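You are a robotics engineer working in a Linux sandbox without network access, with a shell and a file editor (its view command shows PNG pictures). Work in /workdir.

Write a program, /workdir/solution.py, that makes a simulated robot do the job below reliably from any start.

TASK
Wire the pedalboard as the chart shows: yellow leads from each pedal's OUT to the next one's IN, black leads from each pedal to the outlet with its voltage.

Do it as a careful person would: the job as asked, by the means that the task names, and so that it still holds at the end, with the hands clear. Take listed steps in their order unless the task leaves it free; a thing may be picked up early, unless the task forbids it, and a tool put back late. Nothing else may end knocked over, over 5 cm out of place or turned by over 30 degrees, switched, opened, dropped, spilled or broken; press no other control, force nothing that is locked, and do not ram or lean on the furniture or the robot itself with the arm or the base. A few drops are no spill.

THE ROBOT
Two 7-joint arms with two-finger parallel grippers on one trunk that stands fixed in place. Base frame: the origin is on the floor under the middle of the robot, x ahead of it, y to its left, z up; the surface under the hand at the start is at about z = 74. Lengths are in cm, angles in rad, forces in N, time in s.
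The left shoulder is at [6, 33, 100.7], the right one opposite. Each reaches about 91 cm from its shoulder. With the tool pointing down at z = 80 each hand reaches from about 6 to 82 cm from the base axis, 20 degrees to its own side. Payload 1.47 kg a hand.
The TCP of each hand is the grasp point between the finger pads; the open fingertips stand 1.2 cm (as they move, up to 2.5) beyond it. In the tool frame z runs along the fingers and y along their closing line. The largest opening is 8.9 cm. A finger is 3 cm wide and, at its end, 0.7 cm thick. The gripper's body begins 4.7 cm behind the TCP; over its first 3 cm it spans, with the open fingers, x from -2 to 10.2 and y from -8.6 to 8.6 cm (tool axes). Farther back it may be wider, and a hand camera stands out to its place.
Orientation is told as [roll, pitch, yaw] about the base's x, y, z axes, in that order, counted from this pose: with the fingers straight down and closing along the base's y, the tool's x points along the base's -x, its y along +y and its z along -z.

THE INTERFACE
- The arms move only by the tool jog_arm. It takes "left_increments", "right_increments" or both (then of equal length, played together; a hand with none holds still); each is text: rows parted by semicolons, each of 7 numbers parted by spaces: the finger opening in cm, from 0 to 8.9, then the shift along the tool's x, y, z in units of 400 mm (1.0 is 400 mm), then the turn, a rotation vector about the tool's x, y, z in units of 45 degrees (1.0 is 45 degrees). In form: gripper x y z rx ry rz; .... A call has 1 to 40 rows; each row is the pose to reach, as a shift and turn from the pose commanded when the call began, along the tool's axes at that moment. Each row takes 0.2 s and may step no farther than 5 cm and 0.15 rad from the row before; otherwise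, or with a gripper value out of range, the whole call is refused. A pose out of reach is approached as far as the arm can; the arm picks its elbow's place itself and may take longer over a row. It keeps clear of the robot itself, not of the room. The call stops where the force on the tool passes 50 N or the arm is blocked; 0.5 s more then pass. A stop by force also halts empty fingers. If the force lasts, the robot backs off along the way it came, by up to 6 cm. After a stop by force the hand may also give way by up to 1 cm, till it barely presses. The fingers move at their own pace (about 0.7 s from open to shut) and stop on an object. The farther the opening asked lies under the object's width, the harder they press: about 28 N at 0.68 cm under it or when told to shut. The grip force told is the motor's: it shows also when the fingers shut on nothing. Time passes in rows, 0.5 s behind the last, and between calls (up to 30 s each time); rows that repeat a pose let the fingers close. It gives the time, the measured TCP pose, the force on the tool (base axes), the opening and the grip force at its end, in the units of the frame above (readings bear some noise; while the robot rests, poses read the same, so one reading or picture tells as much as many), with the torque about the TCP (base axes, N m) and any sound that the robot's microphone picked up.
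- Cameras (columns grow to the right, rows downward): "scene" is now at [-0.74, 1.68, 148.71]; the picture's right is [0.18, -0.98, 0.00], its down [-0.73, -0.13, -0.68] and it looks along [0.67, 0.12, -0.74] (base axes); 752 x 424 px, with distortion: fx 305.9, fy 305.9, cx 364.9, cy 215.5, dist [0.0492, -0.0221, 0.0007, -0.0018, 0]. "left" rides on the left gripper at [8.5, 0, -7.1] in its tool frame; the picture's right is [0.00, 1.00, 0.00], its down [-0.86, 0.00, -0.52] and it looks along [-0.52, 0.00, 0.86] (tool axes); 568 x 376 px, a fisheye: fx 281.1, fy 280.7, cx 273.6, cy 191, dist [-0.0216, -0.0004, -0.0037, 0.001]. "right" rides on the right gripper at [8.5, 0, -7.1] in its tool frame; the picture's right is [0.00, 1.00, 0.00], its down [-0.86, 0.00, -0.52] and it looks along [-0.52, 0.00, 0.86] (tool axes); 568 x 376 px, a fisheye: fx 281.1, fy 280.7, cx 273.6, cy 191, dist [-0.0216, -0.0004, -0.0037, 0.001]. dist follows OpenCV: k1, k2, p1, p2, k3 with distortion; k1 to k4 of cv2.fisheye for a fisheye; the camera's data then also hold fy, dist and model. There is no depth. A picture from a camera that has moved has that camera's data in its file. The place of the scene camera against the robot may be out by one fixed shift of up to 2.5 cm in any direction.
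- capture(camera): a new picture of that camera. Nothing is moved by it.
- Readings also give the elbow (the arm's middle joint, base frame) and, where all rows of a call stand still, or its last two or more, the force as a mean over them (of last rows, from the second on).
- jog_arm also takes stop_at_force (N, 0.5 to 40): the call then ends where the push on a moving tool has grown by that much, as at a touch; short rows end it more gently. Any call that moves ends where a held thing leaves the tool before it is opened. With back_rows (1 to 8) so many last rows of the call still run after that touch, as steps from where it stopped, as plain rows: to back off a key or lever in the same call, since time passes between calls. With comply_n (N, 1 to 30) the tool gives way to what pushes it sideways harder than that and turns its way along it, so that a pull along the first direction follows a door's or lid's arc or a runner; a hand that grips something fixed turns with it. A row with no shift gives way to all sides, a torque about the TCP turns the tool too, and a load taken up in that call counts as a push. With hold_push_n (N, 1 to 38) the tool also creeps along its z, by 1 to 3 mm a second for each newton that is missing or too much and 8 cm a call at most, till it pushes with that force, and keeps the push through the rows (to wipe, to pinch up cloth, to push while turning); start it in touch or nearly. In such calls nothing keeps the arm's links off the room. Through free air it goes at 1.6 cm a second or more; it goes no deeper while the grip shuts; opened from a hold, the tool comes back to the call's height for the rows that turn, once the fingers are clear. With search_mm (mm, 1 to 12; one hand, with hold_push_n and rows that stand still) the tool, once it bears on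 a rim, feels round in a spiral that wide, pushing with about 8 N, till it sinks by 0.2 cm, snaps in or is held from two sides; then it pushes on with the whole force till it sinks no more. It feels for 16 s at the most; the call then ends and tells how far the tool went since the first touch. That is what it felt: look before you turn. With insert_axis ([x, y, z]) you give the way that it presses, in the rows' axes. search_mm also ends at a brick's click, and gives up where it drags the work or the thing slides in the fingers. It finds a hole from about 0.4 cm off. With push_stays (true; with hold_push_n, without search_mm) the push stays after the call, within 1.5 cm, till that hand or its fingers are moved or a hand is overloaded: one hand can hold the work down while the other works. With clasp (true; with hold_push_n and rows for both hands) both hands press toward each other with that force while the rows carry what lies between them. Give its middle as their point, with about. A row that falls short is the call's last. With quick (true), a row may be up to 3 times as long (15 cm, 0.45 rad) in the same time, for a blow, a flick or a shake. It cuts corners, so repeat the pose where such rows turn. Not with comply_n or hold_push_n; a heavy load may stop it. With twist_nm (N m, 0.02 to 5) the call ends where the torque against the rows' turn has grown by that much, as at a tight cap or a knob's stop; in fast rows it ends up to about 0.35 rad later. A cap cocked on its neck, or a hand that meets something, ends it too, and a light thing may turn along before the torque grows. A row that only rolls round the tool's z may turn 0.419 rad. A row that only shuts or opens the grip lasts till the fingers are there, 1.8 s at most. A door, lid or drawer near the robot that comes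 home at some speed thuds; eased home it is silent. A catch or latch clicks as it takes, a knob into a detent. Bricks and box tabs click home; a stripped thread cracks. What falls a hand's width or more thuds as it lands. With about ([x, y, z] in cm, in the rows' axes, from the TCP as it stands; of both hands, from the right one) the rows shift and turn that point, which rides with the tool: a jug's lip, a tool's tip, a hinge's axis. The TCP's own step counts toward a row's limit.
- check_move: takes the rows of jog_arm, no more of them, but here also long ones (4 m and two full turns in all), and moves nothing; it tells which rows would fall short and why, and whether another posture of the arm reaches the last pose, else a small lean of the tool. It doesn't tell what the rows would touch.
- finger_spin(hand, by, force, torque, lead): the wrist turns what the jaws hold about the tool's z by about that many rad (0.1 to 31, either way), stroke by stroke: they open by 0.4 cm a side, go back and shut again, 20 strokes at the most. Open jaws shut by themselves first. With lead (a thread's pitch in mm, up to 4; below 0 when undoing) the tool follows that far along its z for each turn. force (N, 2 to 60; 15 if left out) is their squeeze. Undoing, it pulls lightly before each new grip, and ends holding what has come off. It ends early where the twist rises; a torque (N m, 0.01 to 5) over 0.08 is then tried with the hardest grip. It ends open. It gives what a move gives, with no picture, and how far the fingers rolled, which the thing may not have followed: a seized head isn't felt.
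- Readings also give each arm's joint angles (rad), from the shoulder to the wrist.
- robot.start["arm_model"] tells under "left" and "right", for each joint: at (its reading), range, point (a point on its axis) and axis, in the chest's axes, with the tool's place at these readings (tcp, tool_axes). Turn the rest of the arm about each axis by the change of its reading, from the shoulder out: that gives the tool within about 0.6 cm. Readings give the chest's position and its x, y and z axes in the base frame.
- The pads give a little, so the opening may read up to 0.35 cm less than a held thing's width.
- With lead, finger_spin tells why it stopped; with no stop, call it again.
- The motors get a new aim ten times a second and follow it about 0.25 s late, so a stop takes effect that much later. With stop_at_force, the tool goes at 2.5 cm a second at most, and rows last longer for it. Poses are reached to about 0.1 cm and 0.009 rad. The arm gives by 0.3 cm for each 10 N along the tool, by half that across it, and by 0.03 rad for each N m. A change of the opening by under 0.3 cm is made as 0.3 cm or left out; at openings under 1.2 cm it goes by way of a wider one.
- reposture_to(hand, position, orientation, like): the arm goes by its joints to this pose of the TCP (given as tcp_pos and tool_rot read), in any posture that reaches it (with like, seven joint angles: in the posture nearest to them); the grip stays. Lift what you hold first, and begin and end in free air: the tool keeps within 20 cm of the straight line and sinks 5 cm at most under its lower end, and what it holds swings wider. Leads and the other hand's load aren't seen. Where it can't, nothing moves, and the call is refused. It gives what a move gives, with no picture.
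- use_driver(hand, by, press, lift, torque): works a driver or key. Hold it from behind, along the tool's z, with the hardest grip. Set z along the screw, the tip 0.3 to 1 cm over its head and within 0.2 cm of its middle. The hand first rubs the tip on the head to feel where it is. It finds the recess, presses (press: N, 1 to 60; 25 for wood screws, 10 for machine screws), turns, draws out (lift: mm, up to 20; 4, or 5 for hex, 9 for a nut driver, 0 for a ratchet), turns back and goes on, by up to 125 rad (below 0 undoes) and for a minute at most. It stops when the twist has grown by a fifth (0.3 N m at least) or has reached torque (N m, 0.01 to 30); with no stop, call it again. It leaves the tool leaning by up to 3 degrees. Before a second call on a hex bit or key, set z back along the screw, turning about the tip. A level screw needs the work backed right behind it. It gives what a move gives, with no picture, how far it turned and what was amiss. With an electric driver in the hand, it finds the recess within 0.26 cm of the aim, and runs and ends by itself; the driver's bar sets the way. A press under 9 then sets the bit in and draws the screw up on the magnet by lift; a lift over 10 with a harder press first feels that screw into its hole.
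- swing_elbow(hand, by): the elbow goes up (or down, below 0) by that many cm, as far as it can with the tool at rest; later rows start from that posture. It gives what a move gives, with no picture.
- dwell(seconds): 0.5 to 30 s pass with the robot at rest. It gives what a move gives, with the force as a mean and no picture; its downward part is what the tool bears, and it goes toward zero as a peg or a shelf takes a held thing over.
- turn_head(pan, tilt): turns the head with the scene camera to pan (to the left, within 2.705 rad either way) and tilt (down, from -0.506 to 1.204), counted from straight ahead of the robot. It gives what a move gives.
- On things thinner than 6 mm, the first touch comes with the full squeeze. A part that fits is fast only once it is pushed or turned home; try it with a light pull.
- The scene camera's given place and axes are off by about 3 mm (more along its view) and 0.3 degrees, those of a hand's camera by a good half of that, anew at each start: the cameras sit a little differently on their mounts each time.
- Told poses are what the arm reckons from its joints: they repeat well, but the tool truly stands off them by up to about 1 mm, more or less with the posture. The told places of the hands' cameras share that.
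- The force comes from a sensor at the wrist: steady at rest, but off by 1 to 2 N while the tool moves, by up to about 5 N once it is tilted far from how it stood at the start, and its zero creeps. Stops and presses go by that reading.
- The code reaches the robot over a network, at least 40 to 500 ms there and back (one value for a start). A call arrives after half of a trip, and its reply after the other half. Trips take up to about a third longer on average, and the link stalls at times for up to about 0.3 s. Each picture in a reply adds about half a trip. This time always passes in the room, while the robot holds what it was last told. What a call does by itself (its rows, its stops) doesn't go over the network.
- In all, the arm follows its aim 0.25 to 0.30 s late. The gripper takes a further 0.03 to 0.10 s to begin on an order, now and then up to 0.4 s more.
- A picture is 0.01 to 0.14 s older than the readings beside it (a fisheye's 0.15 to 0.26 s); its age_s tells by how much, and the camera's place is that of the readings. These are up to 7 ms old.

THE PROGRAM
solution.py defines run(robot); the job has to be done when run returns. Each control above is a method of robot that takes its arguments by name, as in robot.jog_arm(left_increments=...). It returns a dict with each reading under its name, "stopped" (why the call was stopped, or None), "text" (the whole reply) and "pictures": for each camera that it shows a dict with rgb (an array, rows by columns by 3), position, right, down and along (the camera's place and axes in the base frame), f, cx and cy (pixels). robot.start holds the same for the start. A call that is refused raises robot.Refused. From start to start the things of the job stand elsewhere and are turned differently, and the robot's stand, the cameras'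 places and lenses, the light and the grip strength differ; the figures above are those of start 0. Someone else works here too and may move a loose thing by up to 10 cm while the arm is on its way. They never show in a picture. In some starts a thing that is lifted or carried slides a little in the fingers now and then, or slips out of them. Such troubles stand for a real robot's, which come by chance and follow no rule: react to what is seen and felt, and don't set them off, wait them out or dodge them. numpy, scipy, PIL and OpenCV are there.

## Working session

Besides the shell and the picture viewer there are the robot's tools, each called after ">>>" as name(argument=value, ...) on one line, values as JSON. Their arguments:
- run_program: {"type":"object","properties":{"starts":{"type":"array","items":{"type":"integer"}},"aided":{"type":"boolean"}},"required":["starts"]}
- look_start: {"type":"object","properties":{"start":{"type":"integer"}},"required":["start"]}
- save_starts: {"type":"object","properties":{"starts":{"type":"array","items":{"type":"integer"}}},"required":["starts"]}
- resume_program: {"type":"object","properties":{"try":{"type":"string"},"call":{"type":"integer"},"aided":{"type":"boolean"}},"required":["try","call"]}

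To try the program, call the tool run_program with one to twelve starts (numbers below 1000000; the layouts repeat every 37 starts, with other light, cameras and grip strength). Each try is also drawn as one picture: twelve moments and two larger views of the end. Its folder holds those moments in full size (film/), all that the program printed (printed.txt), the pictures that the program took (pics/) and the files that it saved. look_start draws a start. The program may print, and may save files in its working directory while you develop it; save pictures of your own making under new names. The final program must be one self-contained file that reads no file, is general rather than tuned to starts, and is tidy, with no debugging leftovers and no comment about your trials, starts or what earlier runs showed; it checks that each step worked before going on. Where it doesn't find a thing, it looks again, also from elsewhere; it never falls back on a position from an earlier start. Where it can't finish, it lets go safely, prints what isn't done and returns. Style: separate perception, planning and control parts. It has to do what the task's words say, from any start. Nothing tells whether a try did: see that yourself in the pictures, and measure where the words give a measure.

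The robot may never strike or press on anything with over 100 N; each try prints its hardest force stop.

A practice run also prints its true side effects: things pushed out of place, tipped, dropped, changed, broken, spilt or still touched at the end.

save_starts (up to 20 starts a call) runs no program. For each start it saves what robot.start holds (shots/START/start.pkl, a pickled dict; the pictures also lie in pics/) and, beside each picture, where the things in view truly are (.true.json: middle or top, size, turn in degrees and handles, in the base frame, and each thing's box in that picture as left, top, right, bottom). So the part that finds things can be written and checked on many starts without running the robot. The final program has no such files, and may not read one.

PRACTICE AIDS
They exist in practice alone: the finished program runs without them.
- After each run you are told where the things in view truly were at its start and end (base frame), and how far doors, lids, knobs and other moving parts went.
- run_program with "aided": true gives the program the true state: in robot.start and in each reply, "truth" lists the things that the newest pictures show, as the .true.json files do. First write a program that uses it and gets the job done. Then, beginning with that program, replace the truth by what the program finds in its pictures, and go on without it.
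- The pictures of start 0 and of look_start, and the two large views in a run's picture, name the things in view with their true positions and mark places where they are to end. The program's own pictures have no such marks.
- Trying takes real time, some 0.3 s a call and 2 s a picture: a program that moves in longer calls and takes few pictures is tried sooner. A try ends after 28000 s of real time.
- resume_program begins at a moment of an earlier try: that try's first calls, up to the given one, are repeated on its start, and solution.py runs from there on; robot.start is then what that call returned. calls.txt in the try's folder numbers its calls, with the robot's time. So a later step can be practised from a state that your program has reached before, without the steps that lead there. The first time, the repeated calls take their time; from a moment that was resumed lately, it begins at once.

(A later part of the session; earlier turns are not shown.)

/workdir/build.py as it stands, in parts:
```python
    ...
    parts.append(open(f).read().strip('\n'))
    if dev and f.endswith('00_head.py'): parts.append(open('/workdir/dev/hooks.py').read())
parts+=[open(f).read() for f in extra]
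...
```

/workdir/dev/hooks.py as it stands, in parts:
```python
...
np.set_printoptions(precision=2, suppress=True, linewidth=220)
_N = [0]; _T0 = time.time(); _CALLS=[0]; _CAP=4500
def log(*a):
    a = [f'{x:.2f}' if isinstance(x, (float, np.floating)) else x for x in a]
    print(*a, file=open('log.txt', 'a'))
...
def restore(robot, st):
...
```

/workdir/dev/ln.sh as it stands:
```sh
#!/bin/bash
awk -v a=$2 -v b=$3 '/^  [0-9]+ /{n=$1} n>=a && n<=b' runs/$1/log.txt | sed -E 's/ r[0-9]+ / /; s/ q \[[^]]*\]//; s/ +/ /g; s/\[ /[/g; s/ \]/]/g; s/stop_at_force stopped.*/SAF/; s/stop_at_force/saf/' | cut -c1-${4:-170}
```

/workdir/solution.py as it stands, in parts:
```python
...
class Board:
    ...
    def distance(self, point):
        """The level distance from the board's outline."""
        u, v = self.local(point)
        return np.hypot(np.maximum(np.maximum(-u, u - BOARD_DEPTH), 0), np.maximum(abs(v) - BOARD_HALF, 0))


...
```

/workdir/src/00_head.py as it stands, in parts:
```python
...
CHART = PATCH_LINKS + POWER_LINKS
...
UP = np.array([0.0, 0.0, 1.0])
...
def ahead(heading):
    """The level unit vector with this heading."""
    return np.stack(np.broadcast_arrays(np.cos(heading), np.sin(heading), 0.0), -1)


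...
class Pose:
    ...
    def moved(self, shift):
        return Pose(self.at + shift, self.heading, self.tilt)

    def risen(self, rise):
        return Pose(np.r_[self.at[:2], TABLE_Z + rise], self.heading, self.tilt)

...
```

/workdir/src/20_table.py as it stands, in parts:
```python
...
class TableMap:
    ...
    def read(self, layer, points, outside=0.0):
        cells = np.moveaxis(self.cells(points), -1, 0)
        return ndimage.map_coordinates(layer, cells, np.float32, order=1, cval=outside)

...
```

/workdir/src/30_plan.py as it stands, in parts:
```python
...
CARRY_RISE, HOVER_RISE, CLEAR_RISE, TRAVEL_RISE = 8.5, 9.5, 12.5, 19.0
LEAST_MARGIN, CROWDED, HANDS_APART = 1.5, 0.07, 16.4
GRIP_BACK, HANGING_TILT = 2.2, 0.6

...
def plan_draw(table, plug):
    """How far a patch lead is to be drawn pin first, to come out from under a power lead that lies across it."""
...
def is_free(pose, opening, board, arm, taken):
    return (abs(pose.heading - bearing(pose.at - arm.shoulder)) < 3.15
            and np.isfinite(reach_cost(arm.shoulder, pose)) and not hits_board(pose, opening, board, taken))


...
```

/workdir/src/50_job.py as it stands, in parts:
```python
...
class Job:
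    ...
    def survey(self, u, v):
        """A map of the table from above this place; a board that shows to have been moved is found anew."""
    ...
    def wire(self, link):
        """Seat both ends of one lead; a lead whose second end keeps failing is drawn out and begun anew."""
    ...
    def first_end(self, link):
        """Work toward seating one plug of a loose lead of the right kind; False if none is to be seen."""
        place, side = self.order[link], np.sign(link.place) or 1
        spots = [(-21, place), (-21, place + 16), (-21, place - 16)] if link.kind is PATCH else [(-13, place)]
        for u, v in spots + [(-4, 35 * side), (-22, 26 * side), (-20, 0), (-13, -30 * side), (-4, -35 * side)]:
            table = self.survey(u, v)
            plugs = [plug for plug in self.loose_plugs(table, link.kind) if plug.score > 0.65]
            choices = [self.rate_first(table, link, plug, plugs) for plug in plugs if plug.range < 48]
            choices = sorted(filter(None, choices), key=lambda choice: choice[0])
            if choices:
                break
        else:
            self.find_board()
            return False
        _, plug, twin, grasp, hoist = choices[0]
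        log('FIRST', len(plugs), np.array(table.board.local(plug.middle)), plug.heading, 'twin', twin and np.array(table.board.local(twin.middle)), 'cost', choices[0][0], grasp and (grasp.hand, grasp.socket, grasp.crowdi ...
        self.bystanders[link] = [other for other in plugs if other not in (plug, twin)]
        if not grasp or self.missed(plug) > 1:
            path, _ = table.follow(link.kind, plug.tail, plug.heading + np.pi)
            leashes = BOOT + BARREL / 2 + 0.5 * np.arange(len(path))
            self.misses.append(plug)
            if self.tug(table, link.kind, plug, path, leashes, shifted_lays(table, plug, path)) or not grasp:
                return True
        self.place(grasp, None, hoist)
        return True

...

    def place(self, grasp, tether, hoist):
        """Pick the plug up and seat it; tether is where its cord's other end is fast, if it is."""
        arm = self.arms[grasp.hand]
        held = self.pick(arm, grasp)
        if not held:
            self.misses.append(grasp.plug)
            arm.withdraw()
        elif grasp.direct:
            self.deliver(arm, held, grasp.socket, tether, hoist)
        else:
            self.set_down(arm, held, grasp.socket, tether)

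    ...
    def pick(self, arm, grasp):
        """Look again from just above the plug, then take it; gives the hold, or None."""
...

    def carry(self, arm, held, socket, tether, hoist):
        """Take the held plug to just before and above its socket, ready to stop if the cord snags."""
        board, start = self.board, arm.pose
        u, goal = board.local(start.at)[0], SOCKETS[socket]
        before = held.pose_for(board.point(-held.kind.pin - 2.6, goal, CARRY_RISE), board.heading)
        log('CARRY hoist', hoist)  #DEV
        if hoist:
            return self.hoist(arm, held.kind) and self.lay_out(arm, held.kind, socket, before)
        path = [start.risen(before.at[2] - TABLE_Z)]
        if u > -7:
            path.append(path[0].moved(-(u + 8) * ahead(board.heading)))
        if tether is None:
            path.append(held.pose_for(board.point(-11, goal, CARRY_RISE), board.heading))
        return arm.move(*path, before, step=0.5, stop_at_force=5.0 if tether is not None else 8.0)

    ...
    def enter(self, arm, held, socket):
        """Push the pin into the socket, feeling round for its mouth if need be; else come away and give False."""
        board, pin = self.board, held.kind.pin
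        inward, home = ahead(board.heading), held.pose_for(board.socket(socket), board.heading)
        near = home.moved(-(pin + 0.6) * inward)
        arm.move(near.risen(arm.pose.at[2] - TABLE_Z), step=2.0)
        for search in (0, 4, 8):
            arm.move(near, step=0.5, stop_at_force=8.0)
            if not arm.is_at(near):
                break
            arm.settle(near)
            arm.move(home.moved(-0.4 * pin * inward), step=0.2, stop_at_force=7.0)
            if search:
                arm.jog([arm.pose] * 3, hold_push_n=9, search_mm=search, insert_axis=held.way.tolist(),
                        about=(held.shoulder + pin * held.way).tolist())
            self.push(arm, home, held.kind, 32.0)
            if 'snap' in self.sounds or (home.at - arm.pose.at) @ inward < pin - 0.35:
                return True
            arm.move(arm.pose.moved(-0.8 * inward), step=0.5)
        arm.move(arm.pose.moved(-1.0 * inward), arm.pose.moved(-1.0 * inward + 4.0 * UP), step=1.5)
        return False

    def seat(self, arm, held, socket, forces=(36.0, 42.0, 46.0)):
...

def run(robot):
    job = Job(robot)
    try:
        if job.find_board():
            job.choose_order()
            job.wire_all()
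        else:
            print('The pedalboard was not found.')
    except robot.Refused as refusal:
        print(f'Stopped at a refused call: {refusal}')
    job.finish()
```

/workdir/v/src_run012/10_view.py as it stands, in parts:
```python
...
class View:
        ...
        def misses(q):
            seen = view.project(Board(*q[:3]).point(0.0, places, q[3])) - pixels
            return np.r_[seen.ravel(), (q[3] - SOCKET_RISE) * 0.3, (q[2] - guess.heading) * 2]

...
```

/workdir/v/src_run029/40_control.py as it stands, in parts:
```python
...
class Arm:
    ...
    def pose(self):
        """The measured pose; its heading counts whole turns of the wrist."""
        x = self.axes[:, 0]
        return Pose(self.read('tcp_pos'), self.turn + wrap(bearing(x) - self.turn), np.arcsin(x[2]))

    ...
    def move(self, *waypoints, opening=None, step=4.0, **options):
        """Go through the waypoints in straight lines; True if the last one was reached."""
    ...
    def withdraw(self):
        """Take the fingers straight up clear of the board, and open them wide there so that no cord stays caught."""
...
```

```bash
cd /workdir && python - <<'E'
s=open('src/50_job.py').read()
s=s.replace("        self.place(grasp, None, hoist)\n","        self.place(grasp, None, hoist, plan_draw(table, plug))\n")
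s=s.replace('''    def place(self, grasp, tether, hoist):
        """Pick the plug up and seat it; tether is where its cord's other end is fast, if it is."""
        arm = self.arms[grasp.hand]
        held = self.pick(arm, grasp)
        if not held:
            self.misses.append(grasp.plug)
            arm.withdraw()
        elif grasp.direct:
''','''    def place(self, grasp, tether, hoist, draw=0.0):
        """Pick the plug up and seat it; tether is where its cord's other end is fast, if it is."""
        arm = self.arms[grasp.hand]
        held = self.pick(arm, grasp)
        if not held:
            self.misses.append(grasp.plug)
            arm.withdraw()
            return
        self.lift(arm, draw)
        if grasp.direct:
''')
s=s.replace('''    def carry(self, arm, held, socket, tether, hoist):
''','''    def lift(self, arm, draw):
        """Draw the held plug so far pin first and raise it; if a cord holds it down, back it out from under that."""
        start = arm.pose.moved(0.6 * UP)
        for shift in (draw, -4.5):
            low = start.moved(shift * ahead(start.heading))
            if shift and is_free(low, arm.gap, self.board, arm, self.taken):
                log('SLIDE', shift)  #DEV
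                arm.move(start, low, step=0.5, stop_at_force=5.0)
            if arm.move(arm.pose.risen(CARRY_RISE + 1.5), step=0.5, stop_at_force=5.0):
                break

    def carry(self, arm, held, socket, tether, hoist):
''')
open('src/50_job.py','w').write(s)
h=open('dev/hooks.py').read().replace('_CAP=4500','_CAP=7000'); open('dev/hooks.py','w').write(h)
st=open('runs/029_start27/states.txt').read().splitlines()[3]
open('dev/e16.py','w').write(f'''def run(robot):
    J=restore(robot,{st})
    J.wire(CHART[2]); J.wire(CHART[1]); log('END'); [J.survey(-17, v) for v in (12, -12)]
''')
E
python build.py dev/e16.py; ls runs | tail -3; sed -n 76,82p runs/029_start27/calls.txt | cut -c1-200
```

```text
029_start29
029_start30
029_start32
76 133.8 s jog_arm
77 136.1 s jog_arm
78 139.5 s reposture_to
79 141.7 s reposture_to
80 141.9 s capture
81 147.1 s reposture_to
82 149.2 s reposture_to
```

>>> resume_program(try="029_start27", call=78)

```text
start 27: the program ran to its end; ended at 573 s after 237 calls; force stops 0; side effects: none; picture: runs/030_start27/film.png
truly, at the start (base frame, cm): patch lead middle [42.9, 25.5, 74.3]; patch plug middle [43.2, 35.1, 74.7], turned -33.0 degrees; patch plug middle [47.1, 34.1, 74.7], turned -50.0 degrees; patch lead middle [50.4, 1.4, 74.3]; patch plug middle [46.2, 10.0, 74.7], turned -5.0 degrees; patch plug middle [50.1, 10.9, 74.7], turned -23.0 degrees; patch lead middle [58.6, -6.9, 74.3]; patch plug middle [56.5, 2.4, 74.7], turned -86.0 degrees; patch plug middle [60.5, 2.4, 74.7], turned -82.0 degrees; power lead middle [59.9, 51.8, 74.3]; power plug middle [49.7, 50.9, 74.6], turned 75.0 degrees; power plug middle [50.4, 54.8, 74.6], turned 70.0 degrees; power lead middle [64.8, 45.1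, 74.3]; power plug middle [57.1, 38.4, 74.6], turned -48.0 degrees; power plug middle [55.2, 41.9, 74.6], turned 117.0 degrees; power lead middle [63.4, -11.3, 74.4]
truly, at the end (base frame, cm): patch lead middle [58.4, 30.0, 77.8]; patch plug middle [67.7, 32.3, 78.7], turned 92.0 degrees; patch plug middle [67.7, 28.3, 78.7], turned 103.0 degrees; patch lead middle [60.4, 13.0, 77.6]; patch plug middle [68.0, 21.9, 78.7], turned 91.0 degrees; patch plug middle [68.4, 4.5, 78.7], turned -96.0 degrees; patch lead middle [59.4, -4.2, 77.8]; patch plug middle [68.6, -2.0, 78.7], turned 123.0 degrees; patch plug middle [68.7, -6.0, 78.7], turned -89.0 degrees; power lead middle [59.9, 51.8, 74.3]; power plug middle [49.7, 50.9, 74.6], turned 75.0 degrees; power plug middle [50.4, 54.8, 74.6], turned 70.0 degrees; power lead middle [64.8, 45.1, 74.3]; power plug middle [57.1, 38.4, 74.6], turned -48.0 degrees; power plug middle [55.2, 41.9, 74.6], turned 117.0 degrees; power lead middle [61.0, -11.1, 74.3]
```

```bash
cd /workdir && python dev/hl.py 030_start27 | sed -E 's/RUNIN \[[^g]*//' | cut -c1-330 | head -40; grep -n SLIDE runs/030_start27/log.txt; python -m dev.t_end 030_start27
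```

```text
== DELAY OUT, REVERB IN
 a0 #0c80 F4(-12,-12) r H0.00 g1.40:2.23 SLIDE 6.59 g1.40:2.22 SNAP
 a1 #4c115 M(-5,-15)h-2.6 18/2 M(-5,-15)h0.8 5/16  nograsp TUG(-10,-17>-18,-25)
 a2 #7c129 M(-17,-28)h-1.6 1/24  r H0.00 g1.40:1.97 g1.40:1.96 nosnap search nosnap
 a3 #12c179 M(-4,-23)h-0.2 2/23  r H0.00 g1.37:2.12 SLIDE -4.50 g1.37:2.16 SNAP
== PHASER OUT, DELAY IN
 a0 #16c216 F2(-18,-3) l H0.00 g1.40:2.17 g1.40:2.22 SNAP
 a1 #20c251 M(-1,-6)h-0.2 2/22  nograsp TUG(-6,-5>-13,1)
 a2 #22c263 M(-1,-6)h-0.0 2/22  nograsp TUG(-9,-5>-12,5)
 a3 #24c275 M(-8,4)h1.1 2/23  l H0.00 g1.40:2.08 g1.40:2.14 SNAP END
16:SLIDE 6.59
165:SLIDE -4.50
```

View /workdir/v/a.png

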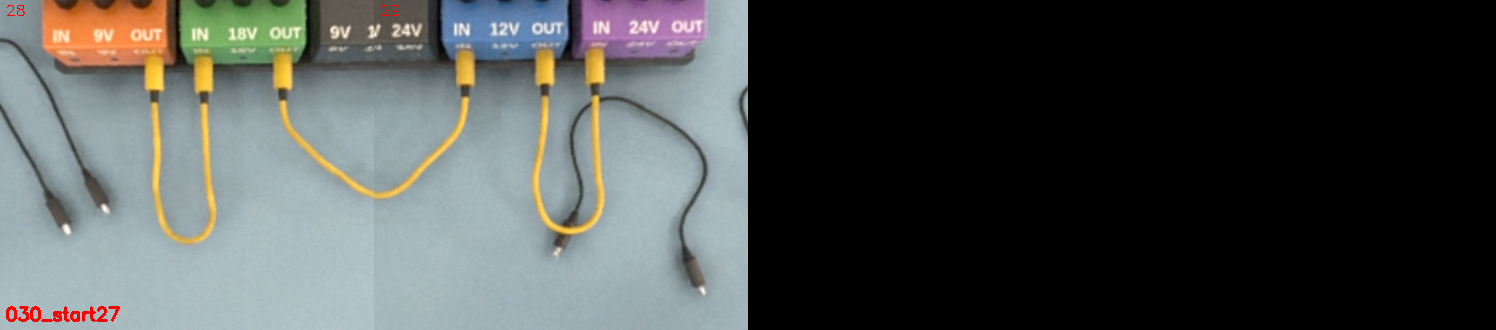

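```bash
cd /workdir && dev/ln.sh 030_start27 134 196 230
```

```text
 134 r jog4 t251 [50.66 -12.61 76.69] err [0.06 -0.01 0.02] h-1.58/-1.58 tilt0.101 F [-0.3 0. 0.4] gap 2.52 saf 
 135 r jog1 t253 [50.54 -12.63 76.7] err [-0.12 -0.02 0.01] h-1.58/-1.58 tilt0.101 F [-0.6 0.3 0.3] gap 1.40 
 [shot 9 call 136]
HOLD 1.40 [2.15 -0.01 2.23] [-0.18 0.09]
 137 r jog15 t257 [50.54 -12.66 84.03] err [0. -0.03 0.03] h-1.58/-1.58 tilt0.099 F [-0.4 -0.2 0.] gap 1.40 saf 
CARRY hoist False
 138 r jog25 t262 [60.26 -5.88 84.39] err [0.04 0.05 -0.11] h-0.00/0.00 tilt0.098 F [-0.3 0. -0.5] gap 1.40 saf 
 [shot 10 call 139]
HOLD 1.40 [1.97 -0. 2.21] [-0.01 0.15]
BOARD [68.03 13.31 -0.07] 0.01
STEADY [4.9 -1.69] -0.31 0.10
 140 l travel0 t266 [72.98 11.73 92.96] err [0.05 0.11 -0.04] h-0.31/-0.31 tilt0.101 F [-0.2 0. -0.1] gap 8.88 
 141 l jog3 t268 [72.91 11.51 86.5] err [-0.02 -0.11 0.09] h-0.31/-0.31 tilt0.096 F [-0.3 0.3 -0.2] gap 0.00 
 142 l jog5 t270 [72.9 11.58 84.04] err [-0.03 -0.04 -0.07] h-0.31/-0.31 tilt0.098 F [-0.4 0.4 0.1] gap 0.00 saf 
 143 l jog10 t272 [72.88 11.58 83.59] err [-0.05 -0.04 0.68] h-0.31/-0.31 tilt0.103 F [-0.5 0.2 0.9] gap 0.00 SAF
 144 r jog1 t273 [62.24 -5.89 84.44] err [-0. -0.01 0.05] h-0.00/-0.00 tilt0.098 F [-0.2 0.2 0.] gap 1.40 
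 145 r jog8 t276 [62.24 -5.89 80.74] err [-0. -0.01 0.01] h-0.00/-0.00 tilt0.106 F [-0.1 0. -0.2] gap 1.40 saf 
 146 r jog13 t277 [62.38 -5.86 80.69] err [-2.26 0.02 -0.04] h-0.00/-0.00 tilt0.106 F [-0.8 0.1 0.] gap 1.40 SAF
 147 l nudge3 t279 [72.81 11.63 83.66] err [1.16 -0.14 3.07] h-0.31/0.00 tilt0.143 F [6.2 -0.2 28.] gap 0.00 
 PUSH 3.46 [-0.7 0.1 0.2] 0.00 -0.00 1.40 other [-0.3 0.1 -0.3]
 148 r nudge2 t280 [62.39 -5.81 80.68] err [-0.39 0.05 -0.02] h0.00/0.00 tilt0.097 F [-6.8 -1. 1.9] gap 1.40 
 PUSH 3.45 [-6.7 -1. 2.1] -0.00 0.00 1.40 other [6.3 -0.1 27.9]
 149 r nudge2 t281 [62.42 -5.83 80.56] err [-0.76 0.07 -0.23] h0.00/0.00 tilt0.091 F [-12.5 -0.5 1.3] gap 1.40 
 PUSH 3.42 [-12.4 -0.5 1.5] -0.01 0.00 1.40 other [6.8 -0.4 27.8]
 150 r nudge2 t282 [62.48 -5.77 80.31] err [-1.1 0.16 -0.55] h-0.00/0.00 tilt0.089 F [-18.5 -1.6 0.3] gap 1.40 
 PUSH 3.36 [-18.4 -1.6 0.5] -0.01 -0.00 1.40 other [7. -0.4 27.5]
 151 r jog3 t283 [62.48 -5.84 80.35] err [0. -0.07 0.04] h-0.00/-0.00 tilt0.086 F [-0.3 0. 0.] gap 1.40 
 152 l jog3 t285 [72.8 11.63 83.67] err [-0.01 0. 0.01] h-0.31/-0.31 tilt0.143 F [-0.7 0. 0.] gap 0.00 
INSERT set() off [-3.36 0.05 -0.38] tilt -0.02 yaw -0.00
 153 r jog2 t286 [61.69 -5.83 80.36] err [0.01 0.01 0.01] h0.00/-0.00 tilt0.086 F [0. 0.1 -0.2] gap 1.40 
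 154 r jog2 t287 [62.2 -5.88 80.7] err [-0.04 0. -0.03] h0.00/-0.00 tilt0.098 F [-0.1 0.1 0.] gap 1.40 saf 
 155 r jog13 t289 [62.51 -5.87 80.7] err [-2.13 0.01 -0.03] h0.00/-0.00 tilt0.105 F [-0.9 0.1 -0.4] gap 1.40 SAF
 156 r jog3 t305 [65.34 -5.48 82.03] err [2.83 0.39 1.33] h0.00/0.00 tilt0.087 F [-1.3 0.2 0.4] gap 1.37 hold_push_n,search_mm,insert_axis,about stopped in row 3 (right hand): it sank and bears again, or is held from two sides; th
 157 l nudge3 t307 [72.69 11.65 83.68] err [1.12 -0.17 3.01] h-0.31/0.00 tilt0.185 F [6.1 0.1 27.7] gap 0.00 
 PUSH 0.50 [-1.2 0.1 0.4] -0.01 0.00 1.37 other [-0.5 0.1 0.2]
 158 r nudge2 t308 [65.35 -5.41 82.03] err [-0.39 0.07 -0.02] h0.00/0.00 tilt0.086 F [-8.2 -1.6 2.] gap 1.37 
 PUSH 0.49 [-8.1 -1.7 2.] -0.02 0.00 1.37 other [6.4 0. 27.4]
 159 r nudge2 t309 [65.34 -5.41 82.03] err [-0.8 0.14 -0.11] h0.00/0.00 tilt0.087 F [-18.4 -3.9 4.9] gap 1.37 
 PUSH 0.50 [-18.3 -4. 4.9] -0.01 0.00 1.37 other [6.8 -0.3 27.]
 160 r nudge2 t310 [65.34 -5.39 82.02] err [-1.2 0.35 -0.34] h-0.00/0.00 tilt0.089 F [-23.7 -2.9 4.2] gap 1.37 
 PUSH 0.50 [-23.6 -3. 4.2] -0.01 -0.00 1.37 other [7. -0.4 26.7]
 161 r nudge2 t311 [65.35 -5.41 82.02] err [-1.59 0.46 -0.53] h0.01/0.00 tilt0.089 F [-31.5 -3.5 4.5] gap 1.37 
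 PUSH 0.49 [-31.4 -3.6 4.5] -0.01 0.01 1.37 other [7.8 -0.5 26.7]
 162 r nudge2 t312 [65.64 -5.41 82.01] err [-1.7 0.63 -0.75] h0.00/0.00 tilt0.096 F [-28.8 -1.7 1.5] gap 1.37 
 PUSH 0.20 [-28.7 -1.8 1.5] -0.00 0.00 1.37 other [6. 0.2 27.6]
 163 r nudge2 t314 [66.13 -5.41 82.08] err [-1.61 0.71 -0.75] h0.01/0.00 tilt0.096 F [-27.8 0.4 0.] gap 1.37 
 PUSH -0.29 [-27.7 0.3 0.] -0.00 0.01 1.37 other [5.1 0.3 27.8]
 164 r nudge2 t315 [66.45 -5.43 82.06] err [-1.69 0.68 -0.77] h-0.00/0.00 tilt0.107 F [-29.8 -0.7 1.6] gap 1.37 
 PUSH -0.61 [-29.7 -0.8 1.6] 0.01 -0.00 1.37 other [3.8 1.2 28.4]
 165 r nudge2 t316 [67.25 -5.45 82.55] err [-1.29 0.7 -0.35] h0.00/0.00 tilt0.110 F [-23.1 0.4 3.1] gap 1.37 
 PUSH -1.41 [-23. 0.3 3.1] 0.01 0.00 1.37 other [3.6 1.1 28.7]
 166 r jog3 t317 [67.23 -5.46 82.53] err [-0.02 -0.01 -0.02] h0.00/0.00 tilt0.110 F [-0.2 0.1 -0.2] gap 1.37 
 167 l jog3 t319 [72.66 11.67 83.69] err [-0.03 0.02 0.01] h-0.31/-0.31 tilt0.185 F [-0.3 0. -0.1] gap 0.00 
INSERT set() off [1.39 0.43 1.8] tilt 0.01 yaw 0.00
 168 r jog1 t320 [67.24 -5.41 82.52] err [0.01 0.05 -0.01] h0.01/0.00 tilt0.108 F [-0.4 0.1 -0.1] gap 2.04 
 [shot 11 call 169]
BOARD [68.72 13.26 2.18] -0.01
 170 r jog3 t322 [66.4 -5.96 80.72] err [0.06 0.04 0.02] h0.02/0.02 tilt0.107 F [0. 0.1 0.3] gap 2.04 
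 171 r jog1 t324 [66.38 -6. 80.7] err [-0.02 -0.04 -0.02] h0.02/0.02 tilt0.099 F [-0.5 0.2 -0.2] gap 0.00 
 172 r jog1 t325 [66.37 -6.01 80.71] err [-0.01 -0.01 0.01] h0.02/0.02 tilt0.107 F [-0.1 0. -0.3] gap 2.07 
 173 r jog2 t326 [66.35 -6.03 86.47] err [-0.02 -0.02 -0.03] h0.02/0.02 tilt0.103 F [-0.1 0.3 -0.3] gap 2.07 
 174 r jog4 t328 [66.4 -6.02 93.02] err [0.03 -0.01 0.02] h0.02/0.02 tilt0.108 F [-0.4 0.2 -0.1] gap 8.88 
 175 l jog1 t330 [72.7 11.61 86.36] err [0.04 -0.06 -0.14] h-0.31/-0.31 tilt0.185 F [-0.5 0.2 -0.4] gap 0.00 
 176 l jog4 t332 [72.7 11.74 93.05] err [0.04 0.07 0.05] h-0.31/-0.31 tilt0.183 F [-0.6 0.1 -0.1] gap 8.88 
 177 l travel0 t334 [35.96 52.06 103.68] err [-0.03 0.05 -0.02] h0.50/0.50 tilt0.206 F [-0.7 -0.1 -0.3] gap 8.88 
LINK ('DELAY OUT', 'REVERB IN') attempt 3 empty ['REVERB IN']
 178 r travel0 t336 [49.07 -5.43 99.45] err [-0.05 -0.06 -0.05] h0.02/0.02 tilt0.328 F [0.3 0.1 -0.7] gap 8.88 
 [shot 12 call 179]
 MATES 28.50 expected 0 [([-4.1, -22.8], -0.2, 0.81, 1.7, 23.3)]
 grasp ('right', np.float64(0.0), np.True_, np.float64(0.6648390638195862))
 180 r travel0 t339 [63.43 -9.39 92.96] err [-0.02 -0.05 -0.04] h-0.18/-0.18 tilt0.244 F [-0.2 0.4 -0.5] gap 8.88 
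 181 r jog3 t341 [63.54 -9.3 83.54] err [0.09 0.04 0.04] h-0.19/-0.18 tilt0.253 F [-0.4 0.4 -0.3] gap 2.77 
 [shot 13 call 182]
HOVER (array([-0.34, 0. , 0.]), np.float64(0.01), np.float32(0.98)) (np.float64(0.004201680672268907), 2.5999999999999996, 0.25)
 RUNIN [[0.0, 0.0, 0.0]]
 183 r jog3 t342 [63.39 -9.43 78.77] err [-0.01 -0.02 -0.01] h-0.16/-0.17 tilt0.251 F [-0.4 0.2 -0.6] gap 2.49 
 184 r jog4 t344 [63.38 -9.42 76.83] err [-0.02 -0.01 0.05] h-0.17/-0.17 tilt0.255 F [-0.1 0.4 0.2] gap 2.49 saf 
 185 r jog1 t346 [63.37 -9.43 76.84] err [-0.01 -0.01 0.01] h-0.17/-0.17 tilt0.255 F [-0.1 0. 0.] gap 1.37 
 [shot 14 call 186]
HOLD 1.37 [2.13 0. 2.77] [-0.01 0.12]
 187 r jog15 t347 [63.24 -9.21 77.9] err [-0.13 0.22 -6.1] h-0.17/-0.17 tilt0.248 F [-3.5 0.4 0.1] gap 1.37 SAF
SLIDE -4.50
 188 r jog11 t349 [63.22 -9.34 77.66] err [4.28 -0.69 0.22] h-0.17/-0.17 tilt0.248 F [-1.5 -0.2 -0.6] gap 1.37 SAF
 189 r jog13 t352 [63.26 -9.29 84.04] err [0.04 0.05 0.04] h-0.17/-0.17 tilt0.249 F [-0.2 0.3 -0.8] gap 1.37 saf 
CARRY hoist False
 190 r jog14 t356 [60.78 -6.01 84.64] err [-0.01 0.07 -0.] h0.02/0.02 tilt0.260 F [-0.3 0.4 -0.5] gap 1.37 saf 
 [shot 15 call 191]
HOLD 1.37 [2.12 0.04 2.76] [0.04 0.03]
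BOARD [68.62 13.26 2.32] 0.01
STEADY [4.9 -0.29] -0.29 0.10
 192 l travel0 t358 [72.58 13.29 92.81] err [0.02 -0.07 -0.19] h-0.28/-0.29 tilt0.094 F [0.1 0.3 -0.7] gap 8.85 
 193 l jog3 t360 [73.58 13.12 86.64] err [0.06 0.04 0.23] h-0.29/-0.29 tilt0.108 F [0.4 -0.2 0.3] gap 0.00 
 194 l jog1 t361 [73.47 13.03 86.02] err [-0.05 -0.05 -0.09] h-0.28/-0.29 tilt0.098 F [-0.2 0.1 -0.3] gap 0.00 
 195 l jog4 t362 [73.52 13.15 84.1] err [-0. 0.07 -0.01] h-0.28/-0.29 tilt0.094 F [0.1 0. -0.1] gap 0.00 saf 
 196 l jog10 t365 [73.52 13.04 83.61] err [-0. -0.04 0.7] h-0.29/-0.29 tilt0.101 F [-0.2 0.3 0.7] gap 0.00 SAF
```

```bash
cd /workdir && python -m dev.t_s 030_start27 4 16
```

```text
(no output)
```

View /workdir/v/a.png

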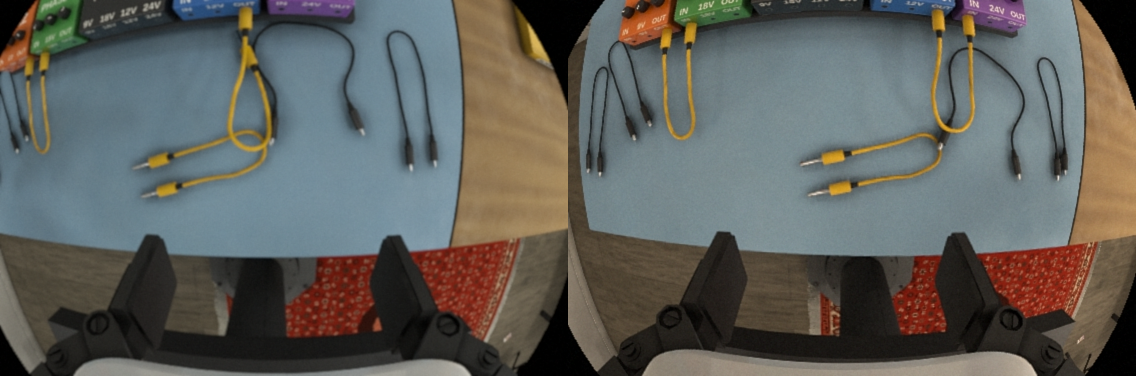

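```bash
cd /workdir && cat dev/t_s.py; python -m dev.t_s 030_start27 9 10 11 12 14 15
```

```text
from dev.util import *
d=sys.argv[1]; idx=[int(i) for i in sys.argv[2:]] or range(nshots(d))
save('v/a.png',mont([shot(d,i).rgb.astype(np.uint8) for i in idx],2))
```

View /workdir/v/a.png

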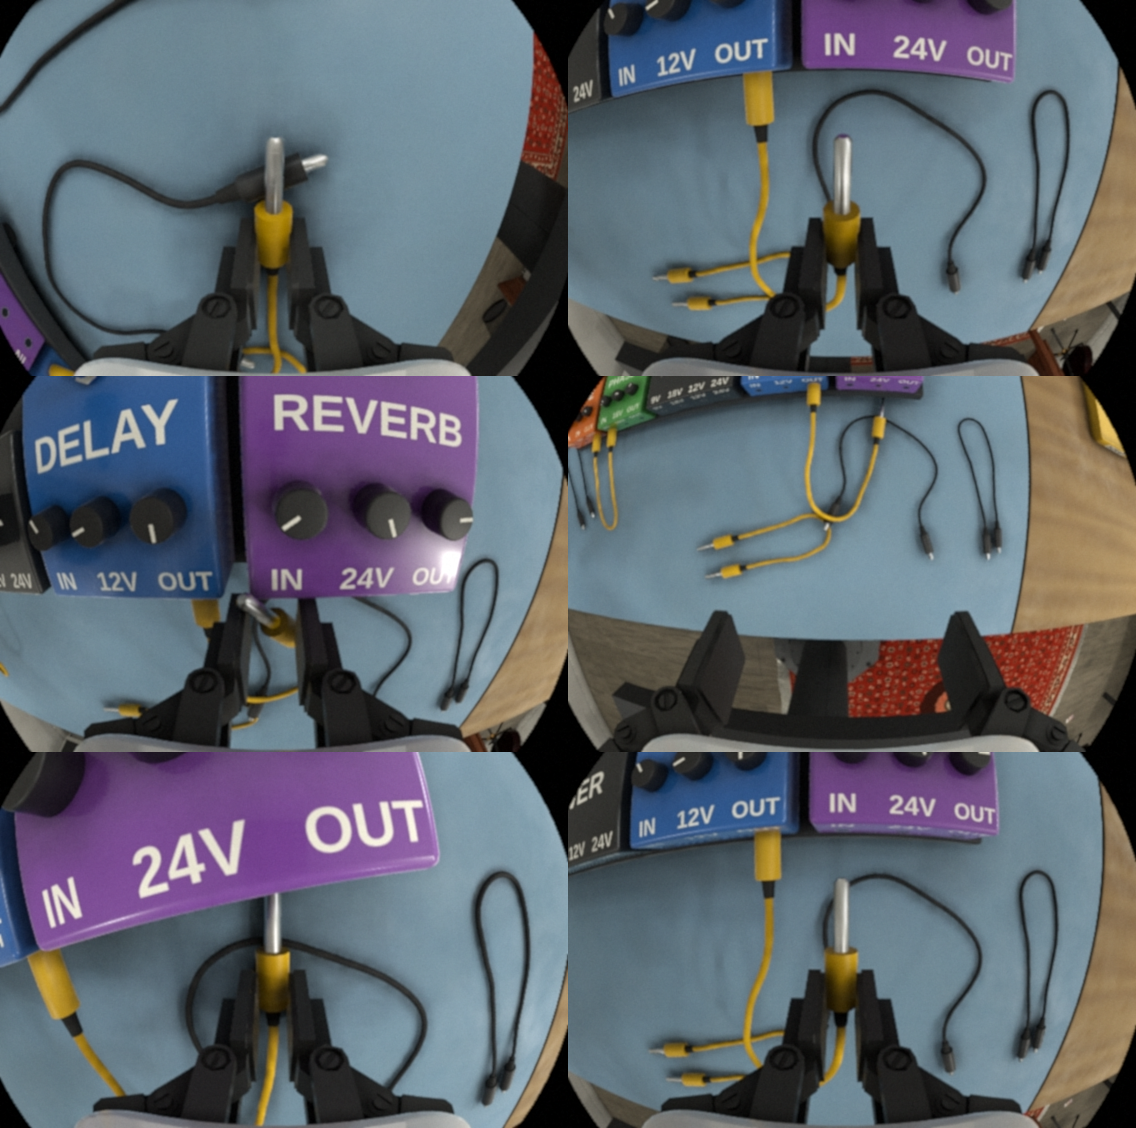

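```bash
cd /workdir && python - <<'E'
s=open('src/50_job.py').read()
old=s[s.index('    def lift(self'):s.index('    def carry(self')]
new='''    def lift(self, arm, held, draw):
        """Draw the held plug so far pin first and raise it; if its pin is under something, back it out instead."""
        start = arm.pose.moved(0.3 * UP)
        tip = start.at + start.axes @ (held.shoulder + held.kind.pin * held.way)
        for shift in (draw if self.board.distance(tip) > 1.0 else -BACK_OUT, -BACK_OUT):
            low = start.moved(shift * ahead(start.heading))
            if shift and is_free(low, arm.gap, self.board, arm, self.taken):
                log('SLIDE', shift)  #DEV
                arm.move(start, low, step=0.5, stop_at_force=8.0)
            if arm.move(arm.pose.risen(CARRY_RISE + 1.5), step=0.5, stop_at_force=5.0):
                break

'''
s=s.replace(old,new).replace('self.lift(arm, draw)','self.lift(arm, held, draw)')
s=s.replace('''                        about=(held.shoulder + pin * held.way).tolist())
''','''                        about=(held.shoulder + pin * held.way).tolist())
                if np.linalg.norm(np.cross(arm.pose.at - home.at, inward)) > 0.1 * search + 0.5:
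                    break
''')
s=s.replace('''        arm.move(arm.pose.moved(-1.0 * inward), arm.pose.moved(-1.0 * inward + 4.0 * UP), step=1.5)
        return False
''','''        clear = arm.pose.moved(((near.at - arm.pose.at) @ inward - 0.8) * inward)
        arm.move(clear, clear.moved(4.0 * UP), step=1.5)
        return False
''')
open('src/50_job.py','w').write(s)
s=open('src/30_plan.py').read()
s=s.replace('GRIP_BACK, HANGING_TILT = 2.2, 0.6','GRIP_BACK, BACK_OUT, HANGING_TILT = 2.2, 4.0, 0.6')
open('src/30_plan.py','w').write(s)
E
python build.py final && python dev/lint.py; awk 'length>120' solution.py; python build.py; rm -rf v/src_run031; cp -r src v/src_run031
```

```text
start  1410 start = arm.pose.moved(0.3 * UP)
start  1421 board, start = self.board, arm.pose
```

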